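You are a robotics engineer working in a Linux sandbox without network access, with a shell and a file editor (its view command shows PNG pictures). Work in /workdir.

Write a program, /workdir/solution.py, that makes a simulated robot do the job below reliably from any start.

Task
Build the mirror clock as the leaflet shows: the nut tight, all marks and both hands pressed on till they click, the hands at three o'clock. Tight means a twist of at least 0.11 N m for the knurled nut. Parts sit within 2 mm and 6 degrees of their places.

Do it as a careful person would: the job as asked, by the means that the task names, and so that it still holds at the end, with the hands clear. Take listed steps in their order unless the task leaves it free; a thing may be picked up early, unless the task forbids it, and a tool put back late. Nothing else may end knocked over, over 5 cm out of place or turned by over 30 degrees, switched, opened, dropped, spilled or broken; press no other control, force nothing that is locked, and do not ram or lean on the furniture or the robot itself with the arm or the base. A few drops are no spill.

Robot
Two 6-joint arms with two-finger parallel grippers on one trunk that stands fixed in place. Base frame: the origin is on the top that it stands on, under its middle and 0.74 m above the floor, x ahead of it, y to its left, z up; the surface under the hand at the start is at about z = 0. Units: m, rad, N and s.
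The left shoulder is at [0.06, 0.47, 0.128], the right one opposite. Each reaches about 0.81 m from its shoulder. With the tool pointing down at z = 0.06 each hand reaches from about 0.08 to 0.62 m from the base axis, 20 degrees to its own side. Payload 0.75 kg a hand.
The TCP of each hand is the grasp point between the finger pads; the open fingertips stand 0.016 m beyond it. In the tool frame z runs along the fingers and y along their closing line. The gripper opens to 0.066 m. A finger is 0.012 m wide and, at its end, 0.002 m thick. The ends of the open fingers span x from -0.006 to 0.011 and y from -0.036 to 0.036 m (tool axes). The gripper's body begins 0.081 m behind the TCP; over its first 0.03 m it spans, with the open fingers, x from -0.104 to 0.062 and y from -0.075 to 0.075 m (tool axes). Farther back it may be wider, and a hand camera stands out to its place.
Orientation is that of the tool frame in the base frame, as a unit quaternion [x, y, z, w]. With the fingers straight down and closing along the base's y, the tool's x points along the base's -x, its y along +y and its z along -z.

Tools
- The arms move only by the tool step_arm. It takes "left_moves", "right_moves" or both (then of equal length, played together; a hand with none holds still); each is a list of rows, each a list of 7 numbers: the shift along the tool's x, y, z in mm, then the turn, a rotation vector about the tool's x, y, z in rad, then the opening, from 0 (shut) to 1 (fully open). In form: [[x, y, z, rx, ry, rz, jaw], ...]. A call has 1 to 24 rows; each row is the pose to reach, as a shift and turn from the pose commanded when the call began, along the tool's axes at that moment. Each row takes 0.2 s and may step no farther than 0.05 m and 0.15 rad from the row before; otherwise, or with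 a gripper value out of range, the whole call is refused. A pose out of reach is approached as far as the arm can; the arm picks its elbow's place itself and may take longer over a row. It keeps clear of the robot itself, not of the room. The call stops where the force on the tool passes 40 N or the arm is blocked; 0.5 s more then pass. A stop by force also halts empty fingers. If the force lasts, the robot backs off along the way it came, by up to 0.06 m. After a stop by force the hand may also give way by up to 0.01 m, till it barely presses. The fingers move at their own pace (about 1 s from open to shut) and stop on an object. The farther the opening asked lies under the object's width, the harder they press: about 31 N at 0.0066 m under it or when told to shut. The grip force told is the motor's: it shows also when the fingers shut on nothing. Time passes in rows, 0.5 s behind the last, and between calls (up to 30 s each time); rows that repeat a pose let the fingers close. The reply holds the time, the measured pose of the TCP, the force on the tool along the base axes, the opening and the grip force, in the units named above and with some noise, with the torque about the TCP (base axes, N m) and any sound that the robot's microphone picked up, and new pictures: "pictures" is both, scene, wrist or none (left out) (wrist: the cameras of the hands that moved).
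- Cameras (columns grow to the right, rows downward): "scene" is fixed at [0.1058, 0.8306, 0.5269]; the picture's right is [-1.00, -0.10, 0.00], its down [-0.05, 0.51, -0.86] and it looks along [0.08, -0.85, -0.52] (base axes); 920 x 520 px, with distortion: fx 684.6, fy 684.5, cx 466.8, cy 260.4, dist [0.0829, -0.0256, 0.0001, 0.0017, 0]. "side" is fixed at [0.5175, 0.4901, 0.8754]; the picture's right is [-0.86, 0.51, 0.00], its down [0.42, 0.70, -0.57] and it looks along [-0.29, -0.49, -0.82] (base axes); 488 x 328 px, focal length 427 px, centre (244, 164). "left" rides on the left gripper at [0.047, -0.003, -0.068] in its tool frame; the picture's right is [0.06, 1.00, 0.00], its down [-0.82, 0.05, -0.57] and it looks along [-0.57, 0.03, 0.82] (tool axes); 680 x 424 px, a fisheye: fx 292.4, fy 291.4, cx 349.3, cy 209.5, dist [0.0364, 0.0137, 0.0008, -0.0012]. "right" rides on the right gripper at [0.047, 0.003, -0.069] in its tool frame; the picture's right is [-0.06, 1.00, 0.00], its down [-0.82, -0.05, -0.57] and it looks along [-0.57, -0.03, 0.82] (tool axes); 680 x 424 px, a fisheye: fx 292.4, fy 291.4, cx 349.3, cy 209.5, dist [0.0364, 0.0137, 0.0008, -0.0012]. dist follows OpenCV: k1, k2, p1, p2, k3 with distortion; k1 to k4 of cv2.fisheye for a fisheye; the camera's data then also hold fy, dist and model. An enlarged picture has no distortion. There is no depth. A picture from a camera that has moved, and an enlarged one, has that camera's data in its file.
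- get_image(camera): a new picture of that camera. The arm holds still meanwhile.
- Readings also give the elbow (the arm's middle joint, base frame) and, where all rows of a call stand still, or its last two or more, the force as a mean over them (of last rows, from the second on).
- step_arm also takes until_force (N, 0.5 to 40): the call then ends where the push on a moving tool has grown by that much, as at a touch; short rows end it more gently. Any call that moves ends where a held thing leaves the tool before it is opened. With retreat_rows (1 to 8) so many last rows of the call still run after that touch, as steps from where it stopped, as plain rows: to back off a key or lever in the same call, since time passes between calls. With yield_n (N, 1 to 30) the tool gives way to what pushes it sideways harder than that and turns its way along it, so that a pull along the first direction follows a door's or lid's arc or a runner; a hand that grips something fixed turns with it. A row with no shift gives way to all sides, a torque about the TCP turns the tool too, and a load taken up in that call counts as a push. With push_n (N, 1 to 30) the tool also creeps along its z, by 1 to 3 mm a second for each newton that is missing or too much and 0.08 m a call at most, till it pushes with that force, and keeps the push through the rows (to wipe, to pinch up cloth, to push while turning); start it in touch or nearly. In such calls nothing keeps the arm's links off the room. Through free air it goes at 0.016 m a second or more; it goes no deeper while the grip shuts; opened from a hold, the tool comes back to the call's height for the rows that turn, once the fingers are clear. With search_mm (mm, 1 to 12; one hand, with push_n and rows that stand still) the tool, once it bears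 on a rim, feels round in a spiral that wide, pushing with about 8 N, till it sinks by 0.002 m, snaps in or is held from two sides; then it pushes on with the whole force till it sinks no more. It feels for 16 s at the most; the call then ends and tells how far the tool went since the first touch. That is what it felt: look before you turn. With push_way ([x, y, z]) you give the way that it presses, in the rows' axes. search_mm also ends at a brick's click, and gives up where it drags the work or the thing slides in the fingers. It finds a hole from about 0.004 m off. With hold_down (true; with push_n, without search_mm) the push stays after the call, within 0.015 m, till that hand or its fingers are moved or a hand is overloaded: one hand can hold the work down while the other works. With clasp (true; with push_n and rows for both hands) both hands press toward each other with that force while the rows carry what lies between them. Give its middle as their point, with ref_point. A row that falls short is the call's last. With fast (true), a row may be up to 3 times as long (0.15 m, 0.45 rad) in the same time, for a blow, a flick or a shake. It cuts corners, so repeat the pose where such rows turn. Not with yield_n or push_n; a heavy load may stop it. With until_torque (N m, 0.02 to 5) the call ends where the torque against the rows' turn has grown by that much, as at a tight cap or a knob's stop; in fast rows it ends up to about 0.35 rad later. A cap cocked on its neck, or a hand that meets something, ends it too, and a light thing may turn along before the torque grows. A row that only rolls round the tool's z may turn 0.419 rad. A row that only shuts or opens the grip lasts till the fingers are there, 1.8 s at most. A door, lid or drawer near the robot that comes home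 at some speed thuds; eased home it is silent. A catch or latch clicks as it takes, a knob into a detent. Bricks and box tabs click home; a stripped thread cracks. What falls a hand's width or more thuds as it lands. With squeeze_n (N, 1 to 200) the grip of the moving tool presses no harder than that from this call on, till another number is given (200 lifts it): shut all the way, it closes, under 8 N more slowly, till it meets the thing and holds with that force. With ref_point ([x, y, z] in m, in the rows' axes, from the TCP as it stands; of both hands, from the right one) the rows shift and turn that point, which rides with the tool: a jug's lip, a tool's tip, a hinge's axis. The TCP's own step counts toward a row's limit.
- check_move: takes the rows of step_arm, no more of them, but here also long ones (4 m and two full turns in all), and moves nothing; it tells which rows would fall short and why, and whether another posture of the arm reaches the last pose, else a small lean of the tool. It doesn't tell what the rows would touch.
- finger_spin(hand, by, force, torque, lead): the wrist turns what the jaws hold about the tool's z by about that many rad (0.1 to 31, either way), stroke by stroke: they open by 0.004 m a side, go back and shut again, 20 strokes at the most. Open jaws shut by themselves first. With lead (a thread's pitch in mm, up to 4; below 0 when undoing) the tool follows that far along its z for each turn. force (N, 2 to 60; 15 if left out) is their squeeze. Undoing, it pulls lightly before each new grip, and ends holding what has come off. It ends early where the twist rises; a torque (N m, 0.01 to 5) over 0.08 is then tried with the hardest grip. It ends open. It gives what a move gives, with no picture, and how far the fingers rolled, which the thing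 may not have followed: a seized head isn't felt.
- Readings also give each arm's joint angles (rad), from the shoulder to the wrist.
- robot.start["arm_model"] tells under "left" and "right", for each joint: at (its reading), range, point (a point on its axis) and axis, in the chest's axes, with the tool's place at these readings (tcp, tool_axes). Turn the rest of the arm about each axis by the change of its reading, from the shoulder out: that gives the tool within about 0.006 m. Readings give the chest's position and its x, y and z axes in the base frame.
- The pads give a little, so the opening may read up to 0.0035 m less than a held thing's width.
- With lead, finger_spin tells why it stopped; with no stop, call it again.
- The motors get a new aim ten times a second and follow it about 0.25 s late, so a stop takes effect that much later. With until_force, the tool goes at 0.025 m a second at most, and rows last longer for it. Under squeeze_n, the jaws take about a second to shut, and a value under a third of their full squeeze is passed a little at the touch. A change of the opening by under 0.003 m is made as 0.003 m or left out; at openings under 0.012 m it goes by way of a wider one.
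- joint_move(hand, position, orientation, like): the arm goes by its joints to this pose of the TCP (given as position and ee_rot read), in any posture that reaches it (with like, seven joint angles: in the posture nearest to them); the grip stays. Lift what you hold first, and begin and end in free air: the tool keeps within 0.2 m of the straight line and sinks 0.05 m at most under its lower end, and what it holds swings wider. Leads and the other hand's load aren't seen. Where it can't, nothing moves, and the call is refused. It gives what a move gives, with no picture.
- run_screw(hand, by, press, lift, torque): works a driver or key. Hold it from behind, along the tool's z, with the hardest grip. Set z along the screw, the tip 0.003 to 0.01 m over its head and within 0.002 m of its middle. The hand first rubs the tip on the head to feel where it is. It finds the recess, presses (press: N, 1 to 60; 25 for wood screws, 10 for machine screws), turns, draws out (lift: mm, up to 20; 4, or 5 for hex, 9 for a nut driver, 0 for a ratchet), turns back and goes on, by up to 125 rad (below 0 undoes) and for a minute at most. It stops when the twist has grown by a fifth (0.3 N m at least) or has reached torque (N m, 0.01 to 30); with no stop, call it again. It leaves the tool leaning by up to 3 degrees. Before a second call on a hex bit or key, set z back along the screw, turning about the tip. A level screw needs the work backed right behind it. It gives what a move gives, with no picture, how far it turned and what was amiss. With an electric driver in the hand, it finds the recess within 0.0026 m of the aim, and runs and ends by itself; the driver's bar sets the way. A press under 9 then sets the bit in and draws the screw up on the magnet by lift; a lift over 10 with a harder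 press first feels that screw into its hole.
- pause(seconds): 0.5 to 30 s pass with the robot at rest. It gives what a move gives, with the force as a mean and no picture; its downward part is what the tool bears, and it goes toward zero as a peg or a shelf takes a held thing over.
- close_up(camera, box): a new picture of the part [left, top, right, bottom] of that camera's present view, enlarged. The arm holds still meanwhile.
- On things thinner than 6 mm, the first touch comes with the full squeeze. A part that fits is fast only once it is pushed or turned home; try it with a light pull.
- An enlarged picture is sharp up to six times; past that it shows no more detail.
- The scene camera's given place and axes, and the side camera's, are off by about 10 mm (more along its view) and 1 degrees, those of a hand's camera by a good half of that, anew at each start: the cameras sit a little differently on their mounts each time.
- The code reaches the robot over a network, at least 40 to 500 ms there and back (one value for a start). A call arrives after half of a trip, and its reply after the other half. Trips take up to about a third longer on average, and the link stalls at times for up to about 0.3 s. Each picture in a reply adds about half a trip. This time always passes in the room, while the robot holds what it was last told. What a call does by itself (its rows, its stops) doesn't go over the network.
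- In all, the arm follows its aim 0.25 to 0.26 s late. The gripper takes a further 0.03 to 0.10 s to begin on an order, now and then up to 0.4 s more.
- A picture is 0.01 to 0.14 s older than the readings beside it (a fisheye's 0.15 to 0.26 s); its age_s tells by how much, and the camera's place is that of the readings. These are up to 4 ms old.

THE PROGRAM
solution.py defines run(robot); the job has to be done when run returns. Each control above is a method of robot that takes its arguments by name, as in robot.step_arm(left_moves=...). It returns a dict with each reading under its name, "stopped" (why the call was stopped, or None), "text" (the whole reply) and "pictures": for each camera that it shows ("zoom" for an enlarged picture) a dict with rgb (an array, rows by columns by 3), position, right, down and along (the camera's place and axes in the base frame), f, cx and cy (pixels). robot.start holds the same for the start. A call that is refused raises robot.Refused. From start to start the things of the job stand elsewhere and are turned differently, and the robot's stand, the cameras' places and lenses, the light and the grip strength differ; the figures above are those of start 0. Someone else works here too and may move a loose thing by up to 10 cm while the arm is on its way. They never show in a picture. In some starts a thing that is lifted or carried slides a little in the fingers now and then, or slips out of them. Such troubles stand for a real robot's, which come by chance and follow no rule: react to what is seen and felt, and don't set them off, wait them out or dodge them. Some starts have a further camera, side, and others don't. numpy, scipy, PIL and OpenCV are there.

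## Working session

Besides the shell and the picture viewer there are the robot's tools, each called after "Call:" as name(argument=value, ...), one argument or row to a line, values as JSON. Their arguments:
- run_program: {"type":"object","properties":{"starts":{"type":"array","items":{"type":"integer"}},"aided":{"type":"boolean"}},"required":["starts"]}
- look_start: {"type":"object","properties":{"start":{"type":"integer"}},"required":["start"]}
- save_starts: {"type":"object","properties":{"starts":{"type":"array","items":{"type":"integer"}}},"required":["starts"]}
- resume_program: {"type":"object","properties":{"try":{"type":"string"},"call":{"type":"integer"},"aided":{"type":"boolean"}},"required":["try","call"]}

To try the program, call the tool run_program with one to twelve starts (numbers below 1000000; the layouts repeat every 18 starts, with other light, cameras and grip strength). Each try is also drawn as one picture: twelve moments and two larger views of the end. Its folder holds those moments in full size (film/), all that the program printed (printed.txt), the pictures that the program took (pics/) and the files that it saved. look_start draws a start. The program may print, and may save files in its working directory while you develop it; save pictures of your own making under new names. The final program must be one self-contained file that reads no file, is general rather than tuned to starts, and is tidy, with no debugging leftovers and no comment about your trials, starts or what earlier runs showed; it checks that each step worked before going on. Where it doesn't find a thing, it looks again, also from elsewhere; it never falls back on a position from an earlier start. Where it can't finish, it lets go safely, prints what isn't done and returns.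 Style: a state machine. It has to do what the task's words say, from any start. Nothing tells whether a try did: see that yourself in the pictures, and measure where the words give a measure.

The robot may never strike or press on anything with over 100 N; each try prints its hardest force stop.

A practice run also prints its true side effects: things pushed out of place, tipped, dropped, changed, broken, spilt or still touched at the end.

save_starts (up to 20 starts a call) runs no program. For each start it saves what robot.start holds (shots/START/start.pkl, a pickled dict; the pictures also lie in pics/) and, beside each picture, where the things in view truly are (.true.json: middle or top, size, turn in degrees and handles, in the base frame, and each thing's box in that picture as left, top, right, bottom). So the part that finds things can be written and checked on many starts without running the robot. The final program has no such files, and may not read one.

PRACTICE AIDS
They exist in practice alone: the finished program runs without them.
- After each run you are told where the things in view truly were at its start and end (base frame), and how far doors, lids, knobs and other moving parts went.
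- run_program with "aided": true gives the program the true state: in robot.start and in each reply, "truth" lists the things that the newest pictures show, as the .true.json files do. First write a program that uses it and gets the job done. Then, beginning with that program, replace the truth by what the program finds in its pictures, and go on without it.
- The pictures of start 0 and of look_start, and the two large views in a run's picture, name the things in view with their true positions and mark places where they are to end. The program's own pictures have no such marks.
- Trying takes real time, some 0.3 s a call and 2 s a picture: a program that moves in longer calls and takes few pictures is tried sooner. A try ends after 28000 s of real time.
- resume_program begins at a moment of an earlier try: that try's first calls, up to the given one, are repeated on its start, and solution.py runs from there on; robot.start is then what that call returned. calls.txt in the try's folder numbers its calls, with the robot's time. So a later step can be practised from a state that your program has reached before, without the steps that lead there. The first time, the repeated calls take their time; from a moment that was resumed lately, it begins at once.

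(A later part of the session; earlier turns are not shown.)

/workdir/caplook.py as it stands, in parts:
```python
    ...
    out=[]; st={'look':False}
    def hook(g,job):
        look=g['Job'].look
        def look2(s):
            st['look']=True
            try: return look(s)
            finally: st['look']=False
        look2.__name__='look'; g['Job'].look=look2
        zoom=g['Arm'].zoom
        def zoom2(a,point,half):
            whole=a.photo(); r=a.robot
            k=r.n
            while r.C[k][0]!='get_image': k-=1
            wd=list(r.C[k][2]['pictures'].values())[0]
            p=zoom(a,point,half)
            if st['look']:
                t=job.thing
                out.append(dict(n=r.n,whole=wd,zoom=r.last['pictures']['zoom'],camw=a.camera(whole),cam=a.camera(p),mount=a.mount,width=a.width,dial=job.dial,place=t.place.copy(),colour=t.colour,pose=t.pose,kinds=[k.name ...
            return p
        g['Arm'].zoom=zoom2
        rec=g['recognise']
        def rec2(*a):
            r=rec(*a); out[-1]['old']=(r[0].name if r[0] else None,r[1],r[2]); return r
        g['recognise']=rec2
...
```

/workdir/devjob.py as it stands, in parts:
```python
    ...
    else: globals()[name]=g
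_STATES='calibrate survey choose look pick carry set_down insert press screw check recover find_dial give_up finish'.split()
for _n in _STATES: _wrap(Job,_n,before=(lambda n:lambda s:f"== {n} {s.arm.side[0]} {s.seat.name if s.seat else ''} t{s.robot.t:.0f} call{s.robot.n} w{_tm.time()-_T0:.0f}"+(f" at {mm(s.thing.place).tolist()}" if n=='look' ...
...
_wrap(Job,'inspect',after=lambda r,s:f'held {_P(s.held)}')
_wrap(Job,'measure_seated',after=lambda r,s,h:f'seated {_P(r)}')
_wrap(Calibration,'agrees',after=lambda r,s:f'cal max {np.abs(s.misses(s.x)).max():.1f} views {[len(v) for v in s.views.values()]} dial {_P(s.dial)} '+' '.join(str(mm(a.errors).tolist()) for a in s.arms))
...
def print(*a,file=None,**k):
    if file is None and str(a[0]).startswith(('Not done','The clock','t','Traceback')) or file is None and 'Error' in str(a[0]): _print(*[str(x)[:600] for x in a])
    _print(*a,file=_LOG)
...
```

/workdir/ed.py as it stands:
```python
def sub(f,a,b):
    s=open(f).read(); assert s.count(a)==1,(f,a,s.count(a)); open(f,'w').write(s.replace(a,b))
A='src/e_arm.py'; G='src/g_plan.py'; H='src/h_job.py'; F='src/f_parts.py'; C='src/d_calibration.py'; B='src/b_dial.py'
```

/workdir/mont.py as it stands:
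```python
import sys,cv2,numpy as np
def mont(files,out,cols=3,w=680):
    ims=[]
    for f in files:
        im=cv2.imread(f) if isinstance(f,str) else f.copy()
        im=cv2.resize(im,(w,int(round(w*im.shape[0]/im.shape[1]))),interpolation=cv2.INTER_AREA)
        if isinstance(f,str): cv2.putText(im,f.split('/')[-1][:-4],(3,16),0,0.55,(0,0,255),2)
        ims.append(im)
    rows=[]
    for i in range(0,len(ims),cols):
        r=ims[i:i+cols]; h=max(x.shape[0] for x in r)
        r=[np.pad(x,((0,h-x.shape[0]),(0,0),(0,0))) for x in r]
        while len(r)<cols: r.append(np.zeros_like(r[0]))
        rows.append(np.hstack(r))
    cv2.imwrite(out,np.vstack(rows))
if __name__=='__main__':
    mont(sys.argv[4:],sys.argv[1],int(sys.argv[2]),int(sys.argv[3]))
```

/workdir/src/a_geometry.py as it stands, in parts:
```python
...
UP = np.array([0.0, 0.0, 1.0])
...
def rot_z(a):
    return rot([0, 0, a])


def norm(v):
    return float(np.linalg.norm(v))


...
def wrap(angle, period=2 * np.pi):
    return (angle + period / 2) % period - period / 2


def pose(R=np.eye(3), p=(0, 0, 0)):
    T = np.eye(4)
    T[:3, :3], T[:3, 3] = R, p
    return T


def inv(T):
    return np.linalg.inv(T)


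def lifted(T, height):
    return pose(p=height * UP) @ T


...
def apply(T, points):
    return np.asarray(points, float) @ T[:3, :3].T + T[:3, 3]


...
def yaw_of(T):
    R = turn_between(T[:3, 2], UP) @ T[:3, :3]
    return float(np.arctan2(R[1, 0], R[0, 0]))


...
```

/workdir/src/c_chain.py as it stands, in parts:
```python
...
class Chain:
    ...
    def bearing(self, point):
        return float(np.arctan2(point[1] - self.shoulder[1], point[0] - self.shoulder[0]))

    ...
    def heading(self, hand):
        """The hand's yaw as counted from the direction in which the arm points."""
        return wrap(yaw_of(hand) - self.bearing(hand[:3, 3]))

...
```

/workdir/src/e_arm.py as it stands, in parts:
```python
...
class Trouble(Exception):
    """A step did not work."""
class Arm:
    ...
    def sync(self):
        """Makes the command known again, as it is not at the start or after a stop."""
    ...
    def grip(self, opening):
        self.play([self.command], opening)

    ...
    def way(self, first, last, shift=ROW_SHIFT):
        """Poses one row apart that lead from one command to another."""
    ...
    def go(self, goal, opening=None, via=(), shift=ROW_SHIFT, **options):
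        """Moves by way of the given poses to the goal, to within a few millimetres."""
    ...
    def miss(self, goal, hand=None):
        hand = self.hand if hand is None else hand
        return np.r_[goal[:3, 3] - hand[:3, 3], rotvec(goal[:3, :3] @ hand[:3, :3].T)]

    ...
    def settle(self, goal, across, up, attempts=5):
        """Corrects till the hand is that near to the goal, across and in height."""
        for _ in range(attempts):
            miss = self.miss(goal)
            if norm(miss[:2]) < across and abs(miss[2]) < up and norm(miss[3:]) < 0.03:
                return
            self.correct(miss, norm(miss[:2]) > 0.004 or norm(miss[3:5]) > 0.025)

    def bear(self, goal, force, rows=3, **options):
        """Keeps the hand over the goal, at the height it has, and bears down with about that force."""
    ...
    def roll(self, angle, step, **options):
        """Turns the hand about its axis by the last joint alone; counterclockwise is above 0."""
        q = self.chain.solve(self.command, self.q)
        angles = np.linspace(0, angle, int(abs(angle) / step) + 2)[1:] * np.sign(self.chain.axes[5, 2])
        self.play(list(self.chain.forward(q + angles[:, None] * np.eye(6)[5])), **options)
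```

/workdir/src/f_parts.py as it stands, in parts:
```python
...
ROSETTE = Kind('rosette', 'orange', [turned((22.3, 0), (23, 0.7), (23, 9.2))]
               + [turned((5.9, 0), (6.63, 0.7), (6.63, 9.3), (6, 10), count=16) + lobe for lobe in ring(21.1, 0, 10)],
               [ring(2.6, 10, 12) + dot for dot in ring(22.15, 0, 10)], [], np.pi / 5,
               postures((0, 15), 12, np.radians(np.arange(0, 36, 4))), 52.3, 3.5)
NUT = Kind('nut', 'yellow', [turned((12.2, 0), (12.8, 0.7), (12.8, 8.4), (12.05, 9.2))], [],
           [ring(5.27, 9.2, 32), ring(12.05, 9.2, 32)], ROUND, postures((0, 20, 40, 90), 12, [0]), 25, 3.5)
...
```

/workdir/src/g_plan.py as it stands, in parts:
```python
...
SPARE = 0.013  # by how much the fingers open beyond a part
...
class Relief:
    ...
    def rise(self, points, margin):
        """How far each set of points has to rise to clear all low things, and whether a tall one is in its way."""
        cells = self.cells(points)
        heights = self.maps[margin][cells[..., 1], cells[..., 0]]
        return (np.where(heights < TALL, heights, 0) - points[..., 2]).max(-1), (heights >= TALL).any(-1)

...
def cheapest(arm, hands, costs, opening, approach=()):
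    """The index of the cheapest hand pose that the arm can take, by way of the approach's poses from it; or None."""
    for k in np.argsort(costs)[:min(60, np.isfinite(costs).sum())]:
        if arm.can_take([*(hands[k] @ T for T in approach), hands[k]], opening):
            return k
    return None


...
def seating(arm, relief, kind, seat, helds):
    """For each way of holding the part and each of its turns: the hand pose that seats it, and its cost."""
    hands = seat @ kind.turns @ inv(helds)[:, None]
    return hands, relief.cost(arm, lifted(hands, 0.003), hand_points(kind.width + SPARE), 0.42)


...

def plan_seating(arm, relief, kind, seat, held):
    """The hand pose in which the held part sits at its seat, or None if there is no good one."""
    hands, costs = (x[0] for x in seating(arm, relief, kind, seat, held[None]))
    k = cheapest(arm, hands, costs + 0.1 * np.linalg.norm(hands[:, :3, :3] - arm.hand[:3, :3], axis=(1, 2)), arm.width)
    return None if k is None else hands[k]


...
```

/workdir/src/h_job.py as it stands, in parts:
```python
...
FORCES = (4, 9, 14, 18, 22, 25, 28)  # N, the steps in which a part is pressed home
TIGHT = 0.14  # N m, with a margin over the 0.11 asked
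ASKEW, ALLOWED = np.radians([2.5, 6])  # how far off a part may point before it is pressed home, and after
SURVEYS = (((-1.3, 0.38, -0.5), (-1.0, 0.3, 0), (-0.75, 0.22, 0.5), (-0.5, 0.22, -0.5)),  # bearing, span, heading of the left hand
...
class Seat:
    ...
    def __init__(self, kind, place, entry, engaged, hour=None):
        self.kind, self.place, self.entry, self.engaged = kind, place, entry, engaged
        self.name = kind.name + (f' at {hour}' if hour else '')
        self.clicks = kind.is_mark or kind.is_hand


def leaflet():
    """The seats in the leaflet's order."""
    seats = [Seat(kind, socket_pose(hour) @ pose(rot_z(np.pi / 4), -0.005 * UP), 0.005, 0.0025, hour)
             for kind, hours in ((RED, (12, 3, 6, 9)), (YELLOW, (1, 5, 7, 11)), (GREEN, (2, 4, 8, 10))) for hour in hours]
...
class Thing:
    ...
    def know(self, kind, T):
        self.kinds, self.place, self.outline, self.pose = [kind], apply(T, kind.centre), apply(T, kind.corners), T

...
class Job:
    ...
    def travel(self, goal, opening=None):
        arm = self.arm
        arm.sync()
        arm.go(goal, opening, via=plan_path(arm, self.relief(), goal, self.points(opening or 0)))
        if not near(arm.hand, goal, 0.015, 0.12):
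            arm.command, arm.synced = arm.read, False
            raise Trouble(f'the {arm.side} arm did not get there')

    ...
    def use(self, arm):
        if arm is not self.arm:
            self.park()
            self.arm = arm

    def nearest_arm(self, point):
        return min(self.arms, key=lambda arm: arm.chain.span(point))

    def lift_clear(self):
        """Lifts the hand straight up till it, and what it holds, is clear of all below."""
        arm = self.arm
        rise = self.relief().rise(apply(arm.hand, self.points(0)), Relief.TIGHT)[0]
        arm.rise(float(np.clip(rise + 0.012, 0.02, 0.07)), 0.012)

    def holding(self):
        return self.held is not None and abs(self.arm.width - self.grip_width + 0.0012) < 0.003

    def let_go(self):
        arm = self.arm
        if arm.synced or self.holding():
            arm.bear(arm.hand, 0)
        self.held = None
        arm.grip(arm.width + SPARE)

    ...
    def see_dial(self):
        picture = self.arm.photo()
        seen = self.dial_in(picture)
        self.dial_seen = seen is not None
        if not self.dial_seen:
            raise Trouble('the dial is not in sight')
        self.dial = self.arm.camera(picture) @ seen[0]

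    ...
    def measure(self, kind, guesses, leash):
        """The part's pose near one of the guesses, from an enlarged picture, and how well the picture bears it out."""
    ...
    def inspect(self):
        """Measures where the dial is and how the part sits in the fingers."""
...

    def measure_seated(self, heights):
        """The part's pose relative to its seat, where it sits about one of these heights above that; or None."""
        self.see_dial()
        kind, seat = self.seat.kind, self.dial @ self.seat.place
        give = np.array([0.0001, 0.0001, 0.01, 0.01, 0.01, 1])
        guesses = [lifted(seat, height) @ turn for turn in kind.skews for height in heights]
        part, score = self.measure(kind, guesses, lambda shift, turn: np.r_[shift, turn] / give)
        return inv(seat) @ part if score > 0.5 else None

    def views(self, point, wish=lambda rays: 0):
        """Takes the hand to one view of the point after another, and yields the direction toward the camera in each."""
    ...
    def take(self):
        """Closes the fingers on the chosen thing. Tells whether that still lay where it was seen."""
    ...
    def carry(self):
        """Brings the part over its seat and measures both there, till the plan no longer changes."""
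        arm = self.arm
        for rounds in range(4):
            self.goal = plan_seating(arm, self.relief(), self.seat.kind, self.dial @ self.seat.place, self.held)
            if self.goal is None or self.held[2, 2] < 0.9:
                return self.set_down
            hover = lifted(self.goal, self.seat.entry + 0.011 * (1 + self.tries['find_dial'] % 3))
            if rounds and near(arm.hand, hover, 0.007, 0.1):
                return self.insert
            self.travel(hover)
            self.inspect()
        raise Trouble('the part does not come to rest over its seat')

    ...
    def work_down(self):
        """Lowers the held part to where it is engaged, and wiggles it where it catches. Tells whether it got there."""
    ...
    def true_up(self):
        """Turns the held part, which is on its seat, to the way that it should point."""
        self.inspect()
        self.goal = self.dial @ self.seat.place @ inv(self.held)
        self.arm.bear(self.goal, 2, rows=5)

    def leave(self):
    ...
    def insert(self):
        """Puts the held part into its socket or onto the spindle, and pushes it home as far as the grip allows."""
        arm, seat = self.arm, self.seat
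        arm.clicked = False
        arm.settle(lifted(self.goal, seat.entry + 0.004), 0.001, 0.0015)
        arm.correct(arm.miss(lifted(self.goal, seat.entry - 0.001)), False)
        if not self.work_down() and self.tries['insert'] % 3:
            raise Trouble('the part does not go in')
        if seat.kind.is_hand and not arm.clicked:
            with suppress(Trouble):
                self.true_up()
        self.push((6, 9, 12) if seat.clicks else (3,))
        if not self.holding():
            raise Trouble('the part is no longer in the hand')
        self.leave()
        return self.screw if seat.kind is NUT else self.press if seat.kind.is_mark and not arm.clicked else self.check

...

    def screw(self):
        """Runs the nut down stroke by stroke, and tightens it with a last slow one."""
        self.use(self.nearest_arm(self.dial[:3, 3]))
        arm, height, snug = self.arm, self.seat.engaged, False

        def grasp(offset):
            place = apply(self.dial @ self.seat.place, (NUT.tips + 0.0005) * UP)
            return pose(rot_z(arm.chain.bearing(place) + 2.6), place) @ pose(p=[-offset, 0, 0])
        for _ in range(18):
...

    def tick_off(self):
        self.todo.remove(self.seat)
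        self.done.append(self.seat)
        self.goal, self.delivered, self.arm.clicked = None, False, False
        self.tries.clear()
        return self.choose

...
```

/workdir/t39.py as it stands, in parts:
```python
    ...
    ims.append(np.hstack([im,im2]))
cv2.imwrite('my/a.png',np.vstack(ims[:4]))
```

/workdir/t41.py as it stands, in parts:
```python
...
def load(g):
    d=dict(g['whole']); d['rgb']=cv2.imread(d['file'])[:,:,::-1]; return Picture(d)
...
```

```bash
cd /workdir; cat > st_snap.py <<'E'
import sys,glob,re
for r in sys.argv[1:]:
  for d in sorted(glob.glob(f'runs/{r}_*')):
    L=open(d+'/log.txt').read().split('\n'); out={}; st=seat=None; lastF=0
    for i,l in enumerate(L):
        m=re.match(r'== (\w+) . (.*) t\d+ call',l)
        if m: st,seat=m.group(1),m.group(2).split(' ')[0]
        if 'snap' in l:
            b=re.match(r'\s+bear ([\d.]+)',L[i+1]); out.setdefault(seat,[]).append((st[0] if st else '')+(b.group(1) if b else '-'))
    print(d[5:],' '.join(f"{k[:3]}:{','.join(v)}" for k,v in out.items()))
E
python3 st_snap.py 016 019
```

```text
016_start18 red:i9,i9,i12,i12 yel:p14,p18,i12,p14 gre:p18,i9,i12,i9 hou:p14 min:i9
016_start19 red:i6,i12,i6,i6 yel:p18,i9,i12,p14 gre:p14,p22,i9,i9 hou:p14 min:i6
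016_start20 red:i6,i12,i9,i6 yel:p18,p22,p14,p14 gre:i6,i9,i9,i9
016_start23 red:p18,p18,i9,p18
016_start24 red:i9,i6,p14,p14 yel:i6,p14,p18,i9 gre:i12,p18,p14,p18 hou:i9 min:p22
016_start25 red:p14,i12,i6,i6 yel:i6,p18,p18,i6 gre:i6,i12,i0,i12 hou:i9 min:i9
016_start26 red:i12,p14,i12,p14 yel:i9,i12,i6,p14 gre:i9,i12,i6,i6 hou:i6 min:p18
016_start27 red:p18,p18,p14,i9 yel:i9,p18,i6,p18 gre:p14,i12,i3,p18 hou:p22 min:i9
016_start29 red:i9,i12,i3,i12 yel:p14,i9,p18,p18 gre:p18,p18,i9,i12
016_start31 
016_start32 red:i6,i6,i12,p14 yel:p18,i12,i6,i9 gre:i9,i6,i12,p9 hou:i6 min:i9
016_start34 red:i6,p14,i6,p18 yel:i6,i12,p14,i12 gre:p18,p14,i6,p18 hou:i6 min:i12
019_start36 red:p18,p14,i9,i0 yel:i9,i6,p18,i6 gre:p14,i9,i12,p14 hou:i9 min:i2
019_start37 red:i6,i6,i6,i12 yel:i6,i6,i6,i6 gre:i6,i6,i12,p14 hou:i12 min:i12
019_start38 red:p14,i12,i9,i12 yel:i12,i12,p14,p18 gre:p22,i12,i12,i12 hou:p14 min:i6
019_start39 red:p18,i9,i9,p18 yel:i9,p18,i9,p18 gre:i12,p18,p18,i12 hou:i9 min:i6
019_start40 red:p14,p14,i12,i9 yel:i12,i9,p14,i9 gre:i12,i6,p14,p9 hou:i12 min:p14
019_start41 red:i9,p18,p14,p18 yel:i6,i12,i3,i9 gre:p14,p18,i9,i6 hou:p14 min:i2
019_start42 red:p18,i6,i9,p18 yel:p14,i12,p14,i9 gre:p14,i12,i9,i9 hou:p22 min:p14
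019_start43 red:i9,i6,p14,p18 yel:i6,p18,p18,i6 gre:i12,i12,p18,i6 hou:i6 min:p9
019_start44 red:p14,p14,i9,p18 yel:i9,i9,p18,i6 gre:p14,p18,i12,i9 hou:i12 min:i12
019_start45 red:p22,i12,i6,p14 yel:i6,p14,i9,p18 gre:p14,i12,p14,i6 hou:i6 min:i12
019_start46 red:i12,i9,p18,i9 yel:i6,i0,p22,i12 gre:i12,i9,i9,i12 hou:p14 min:p22
019_start47 red:p18,p18,i6,p14 yel:i9,p18,i9,i6 gre:i9,i12,i12,p18 hou:p18 min:i12
```

```bash
cd /workdir; cat caplook.py; sed -i "s/^        def hook/&/" caplook.py; grep -n "017" caplook.py; for s in 23 29 30 31; do echo "-- $s"; grep -v '^  \[\|settled\|bear\|^dial' runs/018_start$s/log.txt | sed -n '/not seen on its seat/,$p' | cut -c1-140 | grep -v glance | head -24; done
```

```text
"""captures all look zooms of runs: my/looks_RUN.pkl"""
import rp,sys,pickle,time,numpy as np
for run in sys.argv[1:]:
    out=[]; st={'look':False}
    def hook(g,job):
        look=g['Job'].look
        def look2(s):
            st['look']=True
            try: return look(s)
            finally: st['look']=False
        look2.__name__='look'; g['Job'].look=look2
        zoom=g['Arm'].zoom
        def zoom2(a,point,half):
            whole=a.photo(); r=a.robot
            k=r.n
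            while r.C[k][0]!='get_image': k-=1
            wd=list(r.C[k][2]['pictures'].values())[0]
            p=zoom(a,point,half)
            if st['look']:
                t=job.thing
                out.append(dict(n=r.n,whole=wd,zoom=r.last['pictures']['zoom'],camw=a.camera(whole),cam=a.camera(p),mount=a.mount,width=a.width,dial=job.dial,place=t.place.copy(),colour=t.colour,pose=t.pose,kinds=[k.name for k in t.kinds],old=None))
            return p
        g['Arm'].zoom=zoom2
        rec=g['recognise']
        def rec2(*a):
            r=rec(*a); out[-1]['old']=(r[0].name if r[0] else None,r[1],r[2]); return r
        g['recognise']=rec2
    t=time.time()
    try: rp.replay(run,hook=hook)
    except AssertionError as e: print('diverged',e)
    pickle.dump(out,open(f'my/looks_{run}.pkl','wb')); print(run,len(out),time.time()-t,flush=True)
-- 23
!! check Trouble('the part is not seen on its seat')
minute hand, check: the part is not seen on its seat
== recover r minute hand t300 call192 w1020
== choose r minute hand t315 call200 w1054
  grasp l c3.4 [297.3, 29.8, 40.4] t5.7 y-90.0 head-0.49 w0.0165 held [0.8, 0.0, -4.8] t5.7 y90.0
  grasp r c4.7 [297.3, 30.1, 40.4] t11.5 y90.0 head0.44 w0.0165 held [-1.5, 0.0, -4.6] t11.5 y-90.0
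== look l minute hand t322 call201 w1066 at [333.2, 29.5, 42.1]
recognise minute hand s0.53 [305.5, 35.8, 64.5] t46.9 y-21.9
recognise minute hand s0.50 [305.3, 21.4, 27.5] t0.1 y-7.5
recognise minute hand s0.38 [314.6, 56.9, 32.7] t0.0 y-31.0
recognise minute hand s0.42 [311.0, 54.7, 38.3] t0.1 y-31.0
recognise minute hand s0.38 [369.9, 18.9, 40.6] t43.1 y174.6
recognise minute hand s0.38 [369.9, 19.0, 40.6] t43.4 y174.6
== choose l minute hand t352 call218 w1150
  grasp l c3.2 [302.8, 31.1, 40.4] t0.0 y-90.0 head-0.51 w0.0165 held [0.0, 0.0, -4.8] t0.0 y90.0
  grasp r c4.7 [302.8, 31.7, 40.4] t11.5 y90.0 head0.45 w0.0165 held [-1.5, 0.0, -4.6] t11.5 y-90.0
== look l minute hand t352 call218 w1150 at [338.7, 31.1, 42.1]
recognise minute hand s0.60 [305.7, 36.2, 65.5] t48.3 y-23.1
recognise minute hand s0.53 [300.4, 24.5, 45.1] t37.9 y-12.4
recognise minute hand s0.54 [300.6, 24.6, 45.5] t38.1 y-12.7
recognise minute hand s0.35 [313.1, 55.5, 33.2] t0.0 y-29.5
recognise minute hand s0.43 [310.0, 54.0, 37.1] t0.1 y-28.9
== pick l minute hand t380 call235 w1217
  grasp l c31.5 [305.1, 30.4, 67.9] t21.0 y-103.6 head-0.75 w0.0165 held [-6.0, 0.0, -2.0] t50.6 y90.0
-- 29
!! check Trouble('the part is not seen on its seat')
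minute hand, check: the part is not seen on its seat
== recover r minute hand t237 call175 w794
== choose r minute hand t250 call183 w827
  grasp l c69.9 [302.2, -133.9, 40.9] t22.9 y90.0 head2.76 w0.0165 held [3.0, 0.0, -4.2] t22.9 y-90.0
  grasp r c3.3 [302.2, -132.7, 40.7] t0.0 y90.0 head0.62 w0.0165 held [0.0, 0.0, -4.8] t0.0 y-90.0
== look r minute hand t250 call183 w827 at [338.2, -132.7, 42.4]
recognise minute hand s0.44 [315.6, -145.9, 37.0] t0.1 y24.4
recognise minute hand s0.50 [317.5, -144.7, 34.5] t0.1 y24.2
recognise minute hand s0.60 [301.0, -134.0, 37.1] t0.1 y11.5
recognise minute hand s0.55 [320.0, -169.0, 47.3] t37.3 y39.1
recognise minute hand s0.56 [320.0, -169.3, 47.1] t37.4 y39.3
recognise minute hand s0.43 [306.3, -154.6, 38.6] t22.2 y26.4
recognise minute hand s0.43 [306.3, -154.6, 38.7] t23.5 y26.4
== pick r minute hand t280 call201 w915
  grasp r c64.4 [301.0, -134.0, 41.9] t0.1 y101.5 head0.82 w0.0165 held [-0.0, -0.0, -4.8] t0.0 y-90.0
measure minute hand s0.22 [302.1, -137.2, 38.4] t0.2 y14.0 guess-off [0.4, -3.3, 1.3, 0.3, 2.1, 42.9]
== look r minute hand t287 call205 w933 at [336.3, -126.8, 43.6]
recognise minute hand s0.44 [319.0, -146.0, 35.5] t0.1 y25.5
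recognise minute hand s0.43 [319.2, -145.5, 31.4] t0.1 y25.3
recognise minute hand s0.21 [302.2, -133.7, 35.6] t0.1 y11.6
recognise minute hand s0.59 [302.0, -137.0, 39.2] t0.0 y13.0
recognise minute hand s0.59 [302.0, -137.0, 39.2] t0.1 y13.0
recognise minute hand s0.61 [301.9, -136.6, 38.3] t0.1 y13.1
-- 30
!! check Trouble('the part is not seen on its seat')
minute hand, check: the part is not seen on its seat
== recover r minute hand t282 call162 w923
== choose r minute hand t299 call170 w963
  grasp l c3.1 [200.7, 11.8, 40.2] t0.0 y-90.0 head-0.30 w0.0165 held [0.0, 0.0, -4.8] t0.0 y90.0
  grasp r c3.1 [200.7, 11.8, 40.2] t0.0 y90.0 head0.28 w0.0165 held [0.0, 0.0, -4.8] t0.0 y-90.0
== look l minute hand t306 call171 w975 at [236.7, 11.8, 41.9]
recognise minute hand s0.79 [202.1, 11.7, 41.4] t24.6 y-5.2
== pick l minute hand t312 call175 w996
  grasp l c4.9 [202.6, 14.0, 45.6] t17.5 y-95.4 head-0.40 w0.0165 held [1.0, -0.0, -4.7] t7.2 y90.0
measure minute hand s0.60 [202.6, 8.2, 40.9] t25.1 y-3.3 guess-off [0.9, -3.0, -1.8, -10.7, -12.0, 31.0]
  grasp l c5.0 [203.0, 10.6, 45.1] t17.5 y-93.5 head-0.36 w0.0165 held [1.0, 0.0, -4.7] t7.7 y90.0
!! pick Trouble('the fingers did not close on the part')
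minute hand, pick: the fingers did not close on the part
== recover l minute hand t330 call186 w1048
== choose l minute hand t341 call194 w1087
  grasp l c11.9 [203.0, 10.3, 45.2] t23.2 y86.7 head2.78 w0.0165 held [-0.3, 0.0, -4.8] t1.9 y-90.0
  grasp r c7.8 [203.0, 11.2, 45.0] t6.7 y86.1 head0.22 w0.0165 held [-2.6, -0.0, -4.4] t19.1 y-90.0
== look r minute hand t349 call195 w1098 at [238.9, 8.4, 44.6]
recognise minute hand s0.52 [201.2, -5.2, 41.8] t41.0 y6.1
recognise minute hand s0.21 [203.3, 16.9, 31.0] t0.0 y-15.2
recognise minute hand s0.42 [212.1, -8.5, 28.5] t0.0 y7.3
recognise minute hand s0.38 [273.9, -0.6, 31.8] t0.1 y-173.7
recognise minute hand s0.18 [198.4, 9.0, 35.2] t0.0 y-3.0
-- 31
!! check Trouble('the part is not seen on its seat')
minute hand, check: the part is not seen on its seat
== recover r minute hand t292 call166 w975
== choose r minute hand t308 call174 w1013
  grasp l c56.1 [302.5, -82.0, 40.3] t11.5 y90.0 head2.73 w0.0165 held [1.5, 0.0, -4.6] t11.5 y-90.0
  grasp r c3.3 [302.5, -81.4, 40.3] t0.0 y90.0 head0.56 w0.0165 held [0.0, 0.0, -4.8] t0.0 y-90.0
== look r minute hand t308 call174 w1013 at [338.5, -81.4, 42.0]
recognise minute hand s0.64 [309.4, -67.9, 57.7] t30.4 y-20.8
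recognise minute hand s0.33 [323.1, -86.4, 29.9] t0.0 y-6.7
recognise minute hand s0.39 [323.2, -86.5, 29.3] t0.0 y-6.8
recognise minute hand s0.55 [307.1, -66.4, 38.1] t0.1 y-19.2
recognise minute hand s0.55 [307.1, -66.4, 38.1] t0.1 y-19.2
recognise minute hand s0.54 [308.3, -81.4, 46.2] t37.7 y-14.6
recognise minute hand s0.56 [306.7, -82.6, 43.7] t38.2 y-11.6
== pick r minute hand t344 call192 w1108
  grasp r c10.9 [309.8, -70.6, 61.7] t23.6 y70.5 head0.22 w0.0165 held [1.2, 0.0, -4.7] t8.7 y-90.0
measure minute hand s0.63 [309.6, -65.5, 58.6] t30.6 y-23.3 guess-off [-0.7, 2.4, -0.3, 21.6, -26.6, -35.6]
  grasp r c10.5 [309.8, -68.3, 62.6] t23.3 y68.0 head0.17 w0.0165 held [1.2, 0.0, -4.7] t9.2 y-90.0
!! pick Trouble('the fingers did not close on the part')
minute hand, pick: the fingers did not close on the part
== recover r minute hand t368 call204 w1180
== choose r minute hand t379 call212 w1212
  grasp l c33.2 [309.1, -70.5, 62.8] t32.5 y-105.5 head-0.70 w0.0165 held [-6.4, 0.0, -1.5] t55.1 y90.0
  grasp r c17.1 [309.8, -68.3, 62.6] t23.3 y-112.0 head-2.97 w0.0165 held [-1.2, 0.0, -4.7] t9.2 y90.0
```

```bash
cd /workdir; sed -i "s/^    def hook(g,job):/    def hook(g,job):\n        if run[:3] in ('017','018'): job.todo=[s for s in job.todo if s.kind.is_hand]/" caplook.py; sed -i 's/except AssertionError as e/except (AssertionError,IndexError) as e/' caplook.py; (python3 caplook.py 018_start23 018_start26 018_start30 & python3 caplook.py 018_start29 018_start31; wait) | grep ^018; cat > t42.py <<'E'
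from dev import *
ims=[]
for s in(23,26,29,30,31):
    L=pickle.load(open(f'my/looks_018_start{s}.pkl','rb'))
    for l in L[2:5]:
        im=cv2.imread(l['zoom']['file']); im=cv2.resize(im,(400,400)); cv2.putText(im,f"{s} {l['n']}",(5,25),0,0.8,(255,255,255),2); ims.append(im)
cv2.imwrite('my/a.png',np.vstack([np.hstack(ims[i:i+3]) for i in range(0,15,3)]))
E
python3 t42.py
```

```text
018_start23 11 29.524304389953613
018_start26 8 22.150116205215454
018_start29 33 73.56465005874634
018_start30 7 24.673732042312622
018_start31 24 37.13962459564209
```

View /workdir/my/a.png

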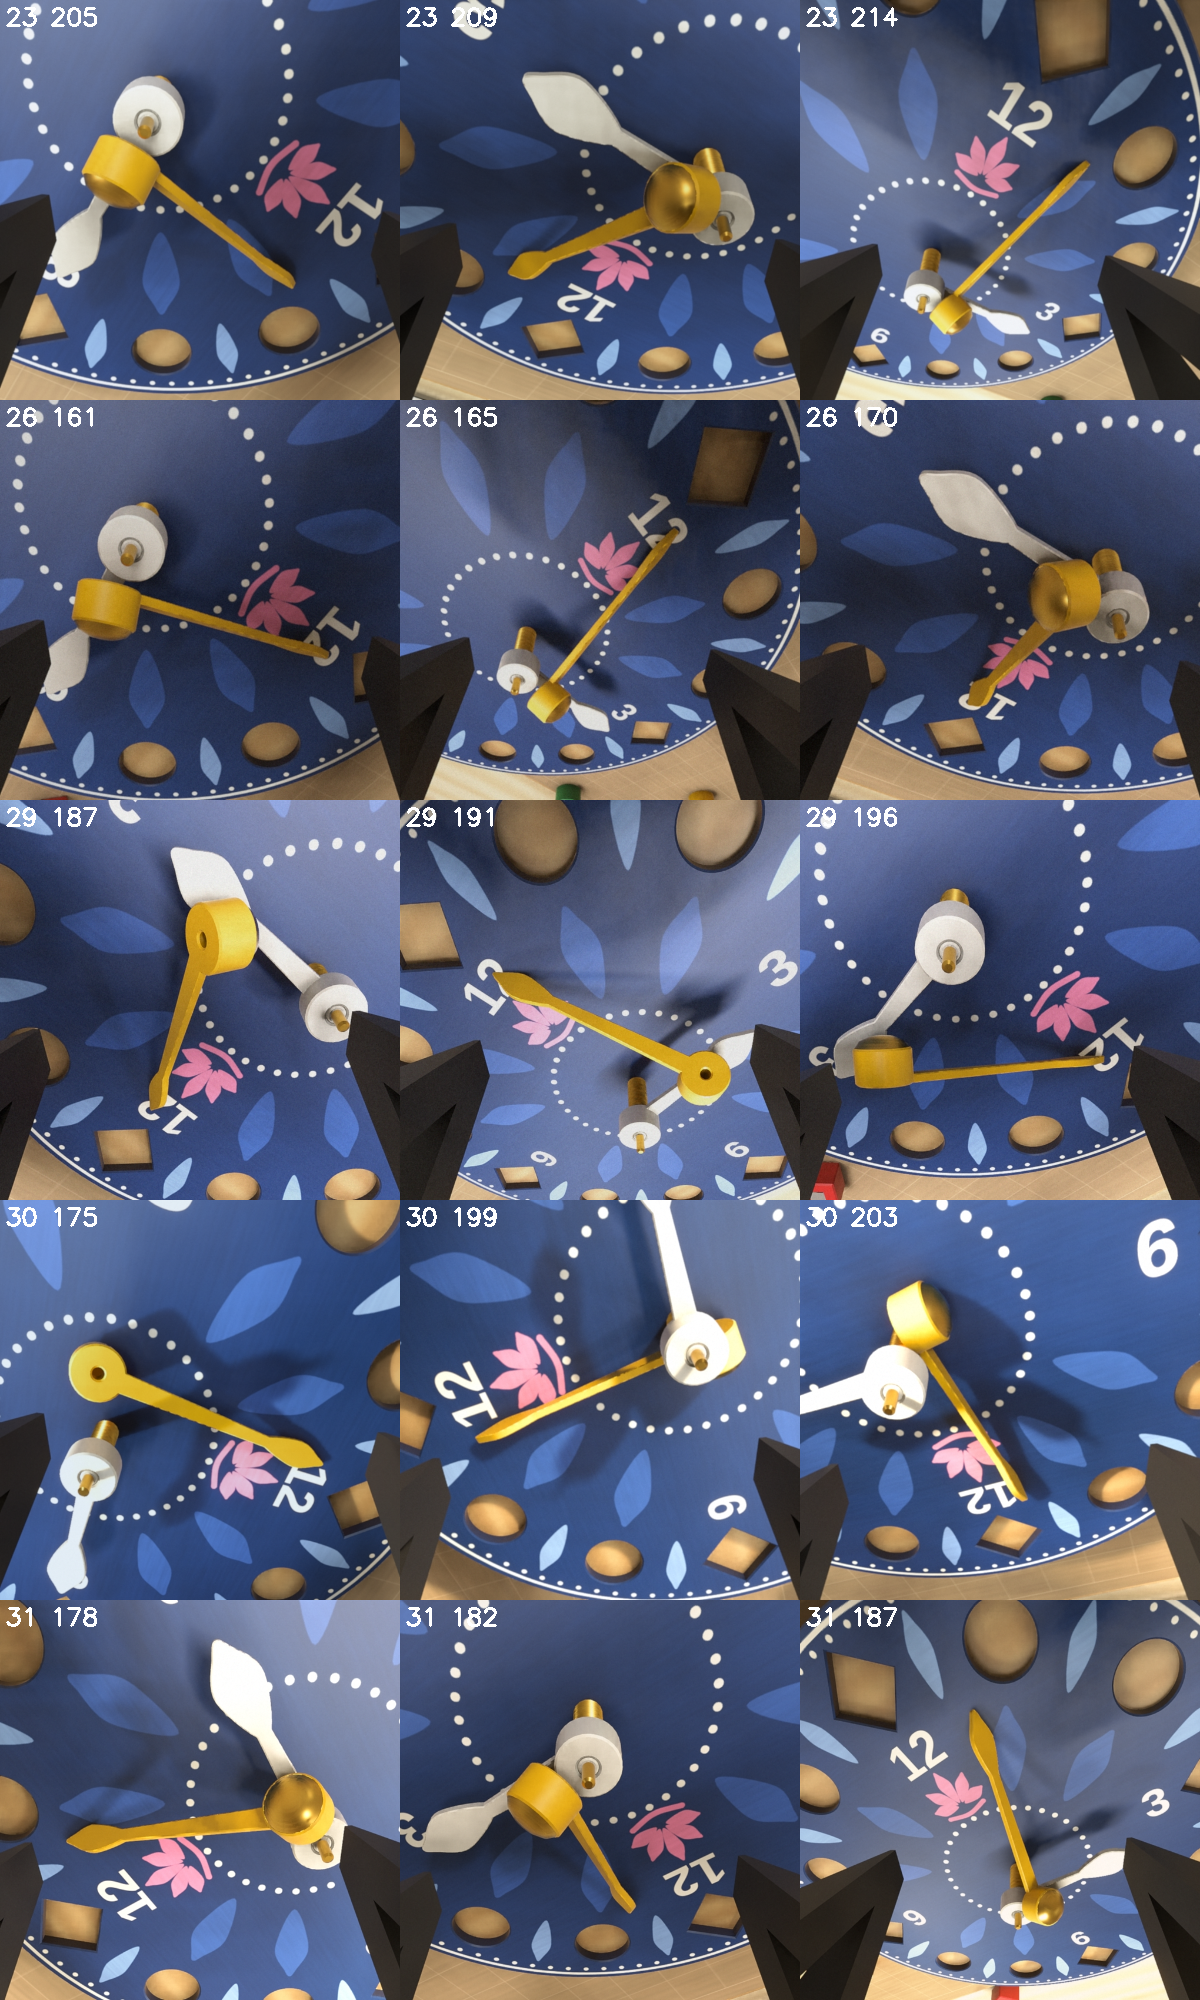

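```bash
cd /workdir; cat > st_eng.py <<'E'
import sys,glob,re,numpy as np
for r in sys.argv[1:]:
  for d in sorted(glob.glob(f'runs/{r}_*')):
    L=[l for l in open(d+'/log.txt').read().split('\n') if not l.startswith('  [')]; out=[]; st=seat=None
    for i,l in enumerate(L):
        m=re.match(r'== (\w+) . (.*) t\d+ call',l)
        if m:
            st,seat=m.group(1),m.group(2)
            if st=='insert' and 'hand' in seat: out.append('|'+seat[0]); nb=0
        if st=='insert' and 'hand' in seat:
            if l.startswith('   bear 1 '): out.append('w')
            if l.startswith('dial'): D=np.array(eval(re.search(r'\[.*?\]',l).group(0)))
            if l.startswith('measure'):
                p=np.array(eval(re.search(r'\[.*?\]',l).group(0)))-D; sc=re.search(r' s([\d.]+)',l).group(1)
                out.append(f"[{np.hypot(*p[:2]):.1f} z{p[2]-(21 if 'hour' in seat else 31.5):.1f} s{sc} {re.search(r'(t[0-9.]+ y[-0-9.]+)',l).group(1)}]")
            if l.startswith('!!'): out.append('!!')
    print(d[5:],' '.join(out))
E
python3 st_eng.py 016 017 018 019
```

```text
016_start18 |h [0.9 z3.1 s0.70 t7.0 y-89.3] |m [0.5 z3.0 s0.86 t5.3 y0.0]
016_start19 |h [0.6 z1.2 s0.80 t0.4 y-90.9] |m [0.6 z0.3 s0.87 t1.6 y-0.7]
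016_start20 
016_start23 
016_start24 |h [1.9 z3.4 s0.80 t0.8 y-89.4] |m w w w w w [0.8 z0.3 s0.86 t6.2 y1.0] |m w w w w w [0.4 z0.9 s0.85 t0.6 y0.0]
016_start25 |h [0.6 z1.6 s0.78 t0.8 y-91.8] |m [0.1 z3.1 s0.87 t1.1 y-1.7]
016_start26 |h [0.4 z1.2 s0.75 t0.2 y-94.3] |m [0.3 z-0.2 s0.84 t1.0 y-0.1]
016_start27 |h [0.7 z2.5 s0.75 t2.2 y-89.7] |m w [0.2 z0.8 s0.95 t2.1 y1.1]
016_start29 
016_start31 
016_start32 |h w [0.6 z1.3 s0.81 t0.3 y-88.4] |m [0.7 z1.3 s0.87 t2.1 y14.2]
016_start34 |h [1.2 z1.8 s0.79 t0.4 y-89.9] |m w w w w w !! |m w [0.6 z3.1 s0.89 t5.1 y0.0]
017_start19 |h [0.8 z2.5 s0.83 t0.3 y-90.0] |m w [0.4 z2.7 s0.92 t2.8 y-0.0]
017_start23 |h [0.5 z1.0 s0.76 t0.5 y-89.8]
017_start24 |h [1.3 z2.0 s0.77 t0.7 y-91.3] |m [0.3 z1.3 s0.91 t1.5 y-0.4]
017_start26 |h [1.0 z2.1 s0.78 t0.7 y-90.8]
017_start29 |h [1.0 z2.9 s0.83 t2.0 y-89.5] |m [0.2 z0.4 s0.87 t0.9 y0.1]
017_start31 |h [0.9 z1.9 s0.78 t0.3 y-90.7] |m [0.9 z-0.9 s0.87 t0.4 y-0.4]
017_start32 |h [0.9 z2.0 s0.77 t0.5 y-89.9]
017_start34 |h w [0.8 z2.8 s0.77 t1.6 y-90.0] |m w w w w w !! |m w [0.5 z2.9 s0.90 t1.8 y-0.8] |m [0.1 z0.6 s0.89 t1.4 y-2.0] |m [0.1 z0.6 s0.86 t0.4 y-0.9]
018_start22 |h [0.5 z1.3 s0.78 t1.4 y-89.7] |m w w [0.1 z0.0 s0.79 t1.6 y6.5]
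018_start23 |h w w w w [0.6 z2.4 s0.81 t1.4 y-91.1] |m w w [2.7 z4.7 s0.71 t2.9 y1.4] |m [1.3 z0.1 s0.80 t2.3 y0.8]
018_start24 |h [0.3 z0.4 s0.83 t4.4 y-90.5] |m w w w [0.5 z1.0 s0.76 t1.6 y0.2]
018_start25 |h [1.1 z3.2 s0.74 t5.5 y-56.1] |m w [0.7 z0.1 s0.83 t0.7 y-0.0]
018_start26 |h [0.7 z2.4 s0.81 t1.5 y-91.0] |m w w [2.5 z4.8 s0.76 t1.8 y1.1]
018_start27 |h [0.7 z3.2 s0.75 t4.8 y-90.2] |m [0.4 z2.3 s0.79 t6.6 y-0.6]
018_start28 |h [0.5 z2.8 s0.76 t3.2 y-116.1] |m w [0.6 z1.3 s0.78 t0.5 y-0.3]
018_start29 |h [1.2 z2.1 s0.80 t2.1 y-90.2] |m w w w w w !! |m [2.1 z3.3 s0.82 t2.6 y0.1]
018_start30 |h [0.6 z1.7 s0.78 t0.9 y-90.3] |m w w w [1.7 z3.7 s0.83 t7.3 y-0.4]
018_start31 |h w [1.5 z2.2 s0.81 t1.8 y-91.0] |m w w w w [0.9 z0.9 s0.77 t3.2 y-0.7]
018_start32 |h w w w w [0.6 z1.6 s0.78 t1.6 y-86.5] |m w w w w w !! |m w w w w w !! |m w w w [0.8 z1.1 s0.76 t3.8 y-0.1]
018_start34 
019_start36 |h [0.5 z1.7 s0.77 t4.9 y-90.1] |m [0.4 z1.4 s0.88 t2.8 y-0.1]
019_start37 |h [0.6 z1.6 s0.78 t0.3 y-90.3] |m [0.4 z1.9 s0.91 t1.1 y-0.0]
019_start38 |h [0.7 z1.4 s0.76 t0.8 y-88.0] |m [0.1 z0.3 s0.93 t0.9 y0.8]
019_start39 |h w [1.4 z2.4 s0.74 t3.5 y-88.2] |m [0.7 z1.0 s0.82 t2.4 y-0.2]
019_start40 |h [1.3 z2.1 s0.81 t0.5 y-89.1] |m w [0.2 z0.5 s0.88 t0.2 y-0.0]
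019_start41 |h [0.7 z1.7 s0.80 t0.6 y-88.0] |m [0.4 z1.4 s0.91 t2.5 y1.5]
019_start42 |h [1.5 z2.0 s0.82 t0.4 y-91.4] |m w w w w w [0.3 z1.6 s0.82 t7.6 y0.1] |m [0.6 z0.2 s0.85 t2.4 y-1.7]
019_start43 |h [0.6 z1.4 s0.80 t0.5 y-91.1] |m w [0.5 z0.9 s0.90 t0.8 y-1.3]
019_start44 |h [0.4 z1.3 s0.81 t0.2 y-91.2] |m w [0.2 z1.5 s0.88 t0.8 y-0.6]
019_start45 |h w [1.0 z2.0 s0.73 t3.4 y-86.7] |m [0.7 z0.1 s0.94 t0.9 y1.9]
019_start46 |h [1.3 z2.1 s0.78 t0.7 y-91.3] |m [0.5 z3.1 s0.91 t2.5 y-0.9] |m [0.2 z1.4 s0.85 t0.6 y-0.7] |m w [0.4 z2.8 s0.88 t0.3 y-0.6]
019_start47 |h [0.5 z1.8 s0.82 t0.5 y-90.1] |m w [0.7 z-1.2 s0.84 t1.2 y0.1]
```

```bash
cd /workdir; cat > v_tmp.py <<'E'
from ed import *
s=open(H).read()
a=s.index("    def screw(self):"); b=s.index("    def tick_off(self):")
new='''    def nut_grasp(self, offset):
        """The hand pose at which a stroke begins, with the nut that far from the fingers' middle toward the wrist's axis."""
        place = apply(self.dial @ self.seat.place, (NUT.tips + 0.0005) * UP)
        return pose(rot_z(self.arm.chain.bearing(place) + WOUND_BACK), place) @ pose(p=[-offset, 0, 0])

    def wind_back(self, height):
        """Takes the hand over the nut, which is about that high above its seat. Gives the height as seen, or None."""
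        arm, hover = self.arm, lifted(self.nut_grasp(0.002), height + 0.013)
        if norm(arm.miss(hover)[:3]) < 0.015:
            arm.roll(WOUND_BACK - arm.chain.heading(arm.hand), 0.4)
        self.travel(hover, NUT.width + SPARE)
        nut = self.measure_seated(self.seat, [height, 0.009, 0.001])
        return None if nut is None else nut[2, 3]

    def stroke(self, height, offset, angle, step, **options):
        """Takes the nut, turns it and lets it go. Tells whether it held out against the torque that ends the stroke."""
        arm, self.goal = self.arm, self.nut_grasp(offset)
        arm.settle(lifted(self.goal, height + 0.005), 0.0015, 0.002)
        arm.settle(lifted(self.goal, height), 0.0012, 0.001)
        arm.grip(0)
        self.held, self.grip_width = inv(self.goal) @ self.dial @ self.seat.place, NUT.width
        try:
            self.work_down()
            arm.bear(self.goal, 4)
            arm.roll(angle, step, **options)
            resisted = 'torque' in str(arm.stopped) and self.holding()
        finally:
            self.let_go()
        arm.rise(0.012, 0.008)
        arm.sync()
        return resisted

    def screw(self):
        """Runs the nut down stroke by stroke, slowly near its seat, and tightens it with a last short one."""
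        self.use(self.nearest_arm(self.dial[:3, 3]))
        height, snug = self.seat.engaged, False
        for _ in range(18):
            before, height = height, self.wind_back(height)
            if height is None:
                return self.check
            if height > 0.0012 or not (snug or before - height < 0.0001):
                snug = self.stroke(height, 0.002, -2 * WOUND_BACK, 0.22 if height > 0.0016 else 0.08, until_torque=0.07)
            elif self.stroke(height, 0.0005, -0.6, 0.04, until_torque=TIGHT):
                self.tightened = True
                return self.straighten
            else:
                snug, height = False, height + 0.001
        raise Trouble('the nut does not get tight')

    def straighten(self):
        """Makes sure that the rosette has not turned with the nut; else eases the nut and turns the rosette back."""
        nut, rosette = self.seat, self.done[-1]
        part = self.look_at_seat(rosette, [0])
        if part is None or rosette.skew(part) < 0.7 * ALLOWED or self.tries['straighten'] > 3:
            self.note_skew(rosette, part)
            return self.tick_off
        self.tightened = False
        self.stroke(self.wind_back(0) or 0, 0.0005, 0.4, 0.04)
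        self.thing.know(ROSETTE, self.dial @ rosette.place @ part)
        self.thing.shunned, self.seat = [], self.done.pop()
        try:
            if self.take():
                self.true_up()
        finally:
            self.done.append(rosette)
            self.seat = nut
            self.let_go()
        self.lift_clear()
        return self.screw

    def note_skew(self, seat, part):
        if part is not None and seat.skew(part) > ALLOWED:
            self.faults.append(f'the {seat.name} is fixed {np.degrees(seat.skew(part)):.0f} degrees off')

    def check(self):
        """Makes sure that the part is seated: by its click or its tightness, and by sight where that is not enough."""
        arm, seat, kind = self.arm, self.seat, self.seat.kind
        if kind.is_mark and arm.clicked:
            return self.tick_off
        if kind is NUT and self.tightened:
            return self.straighten
        part = self.look_at_seat(seat, np.linspace(0, seat.entry, 4))
        if seat.clicks and arm.clicked:
            self.note_skew(seat, part)
            return self.tick_off
        if part is None:
            self.delivered = False
            raise Trouble('the part is not seen on its seat')
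        if kind is NUT:
            return self.screw
        straight = kind.is_mark or seat.skew(part) < (ASKEW if kind.is_hand else 0.7 * ALLOWED)
        if straight and part[2, 3] < seat.engaged + 0.001:
            if not seat.clicks:
                return self.tick_off
            if self.tries['press'] < 2 * self.tries['insert']:
                return self.press
        self.thing.know(kind, self.dial @ seat.place @ part)
        self.thing.shunned = []
        self.things.append(self.thing)
        self.delivered = False
        return self.pick

'''
open(H,'w').write(s[:a]+new+s[b:])
sub(H,'''    def measure_seated(self, heights):
        """The part's pose relative to its seat, where it sits about one of these heights above that; or None."""
        self.see_dial()
        kind, seat = self.seat.kind, self.dial @ self.seat.place
        give = np.array([0.0001, 0.0001, 0.01, 0.01, 0.01, 1])
        guesses = [lifted(seat, height) @ turn for turn in kind.skews for height in heights]
        part, score = self.measure(kind, guesses, lambda shift, turn: np.r_[shift, turn] / give)
        return inv(seat) @ part if score > 0.5 else None
''','''    def measure_seated(self, seat, heights):
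        """A part's pose relative to its seat, where it sits about one of these heights above that; or None."""
        self.see_dial()
        place = self.dial @ seat.place
        give = np.array([0.0001, 0.0001, 0.01, 0.01, 0.01, 1])
        guesses = [lifted(place, height) @ turn for turn in seat.kind.skews for height in heights]
        part, score = self.measure(seat.kind, guesses, lambda shift, turn: np.r_[shift, turn] / give)
        return inv(place) @ part if score > 0.5 else None

    def look_at_seat(self, seat, heights):
        """The same, from as many sides as it takes."""
        seen = (self.measure_seated(seat, heights) for _ in self.views(apply(self.dial @ seat.place, 0.008 * UP)))
        return next((part for part in seen if part is not None), None)
''')
sub(H,'''        self.clicks = kind.is_mark or kind.is_hand
''','''        self.clicks = kind.is_mark or kind.is_hand

    def skew(self, part):
        """By how much a part, with this pose relative to the seat, points the wrong way."""
        return min(abs(wrap(yaw_of(part @ turn))) for turn in self.kind.turns)
''')
sub(H,'''TIGHT = 0.14  # N m, with a margin over the 0.11 asked
''','''TIGHT = 0.15  # N m, with a margin over the 0.11 asked
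WOUND_BACK = 2.6  # rad, the hand's heading where a stroke on the nut begins
''')
sub(H,'''        """Turns the held part, which is on its seat, to the way that it should point."""
        self.inspect()
        self.goal = self.dial @ self.seat.place @ inv(self.held)
        self.arm.bear(self.goal, 2, rows=5)
''','''        """Tells whether the held part is seen to be on the spindle; if so, turns it to the way that it should point."""
        self.inspect()
        place = self.dial @ self.seat.place
        self.goal, off = place @ inv(self.held), apply(inv(place) @ self.arm.hand, self.held[:3, 3])
        if off[2] + 2 * norm(off[:2]) > self.seat.entry:
            return False
        self.arm.bear(self.goal, 2, rows=5)
        return True
''')
sub(H,'''        if not self.work_down() and self.tries['insert'] % 3:
            raise Trouble('the part does not go in')
        if seat.kind.is_hand and not arm.clicked:
            with suppress(Trouble):
                self.true_up()
''','''        engaged = self.work_down()
        if seat.kind.is_hand and not arm.clicked:
            with suppress(Trouble):
                engaged = self.true_up()
        if not engaged and (seat.kind.is_hand or self.tries['insert'] % 3):  # other parts may yet drop in when let go
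            raise Trouble('the part does not go in')
''')
sub(H,"self.dial @ self.seat.place, self.held)\n            if self.goal is None","self.dial @ self.seat.place, self.held, 6 if rounds else 0.1)\n            if self.goal is None")
sub(G,'''def plan_seating(arm, relief, kind, seat, held):
    """The hand pose in which the held part sits at its seat, or None if there is no good one."""
    hands, costs = (x[0] for x in seating(arm, relief, kind, seat, held[None]))
    k = cheapest(arm, hands, costs + 0.1 * np.linalg''','''def plan_seating(arm, relief, kind, seat, held, inertia):
    """The hand pose in which the held part sits at its seat, or None; inertia is the cost of turning the hand for it."""
    hands, costs = (x[0] for x in seating(arm, relief, kind, seat, held[None]))
    k = cheapest(arm, hands, costs + inertia * np.linalg''')
s=open('devjob.py').read()
s=s.replace("screw check","screw straighten check").replace("lambda r,s,h:f'seated","lambda r,s,*h:f'seated")
open('devjob.py','w').write(s)
E
python3 v_tmp.py; grep -n "plan_seating" *.py src/*.py | grep -v "^solution" | cut -c1-140; grep -h "until_torque" runs/019_start3[67]/log.txt | grep stopped | cut -c1-220; cat o_centre.py
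```

```text
devjob.py:32:_wrap(None,'plan_seating',after=lambda r,*a:f'seating {_P(r)}')
tplan.py:42:            goal=plan_seating(a,job.relief(),kind,seat,job.held)
v_tmp.py:167:sub(G,'''def plan_seating(arm, relief, kind, seat, held):
v_tmp.py:170:    k = cheapest(arm, hands, costs + 0.1 * np.linalg''','''def plan_seating(arm, relief, kind, seat, held, inertia):
src/g_plan.py:156:def plan_seating(arm, relief, kind, seat, held, inertia):
src/h_job.py:423:            self.goal = plan_seating(arm, self.relief(), self.seat.kind, self.dial @ self.seat.place, self.held, 6 if round
  [701 step_ r t982 w2974 n24] {'until_torque': 0.07} [302.   -7.   65.6] F [-1.1, -1.8, -0.6] w 0.0238 32.2 stopped in row 7 (right hand): the torque grew by the amount asked; th 
  [719 step_ r t1005 w3035 n23] {'until_torque': 0.14} [299.7  -6.9  67.2] F [-1.6, -1.1, 0.3] w 0.0237 32.8 stopped in row 11 (right hand): the torque grew by the amount asked; t 
  [618 step_ r t869 w2708 n24] {'until_torque': 0.07} [205.5  -9.1  65.9] F [-0.7, 1.0, 0.9] w 0.0238 32.8 stopped in row 7 (right hand): the torque grew by the amount asked; th 
  [635 step_ r t891 w2791 n23] {'until_torque': 0.14} [204.3 -11.1  65.2] F [0.5, 2.1, 2.1] w 0.0238 33.0 stopped in row 10 (right hand): the torque grew by the amount asked; t 
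ONLY=lambda s: not s.kind.is_mark
```

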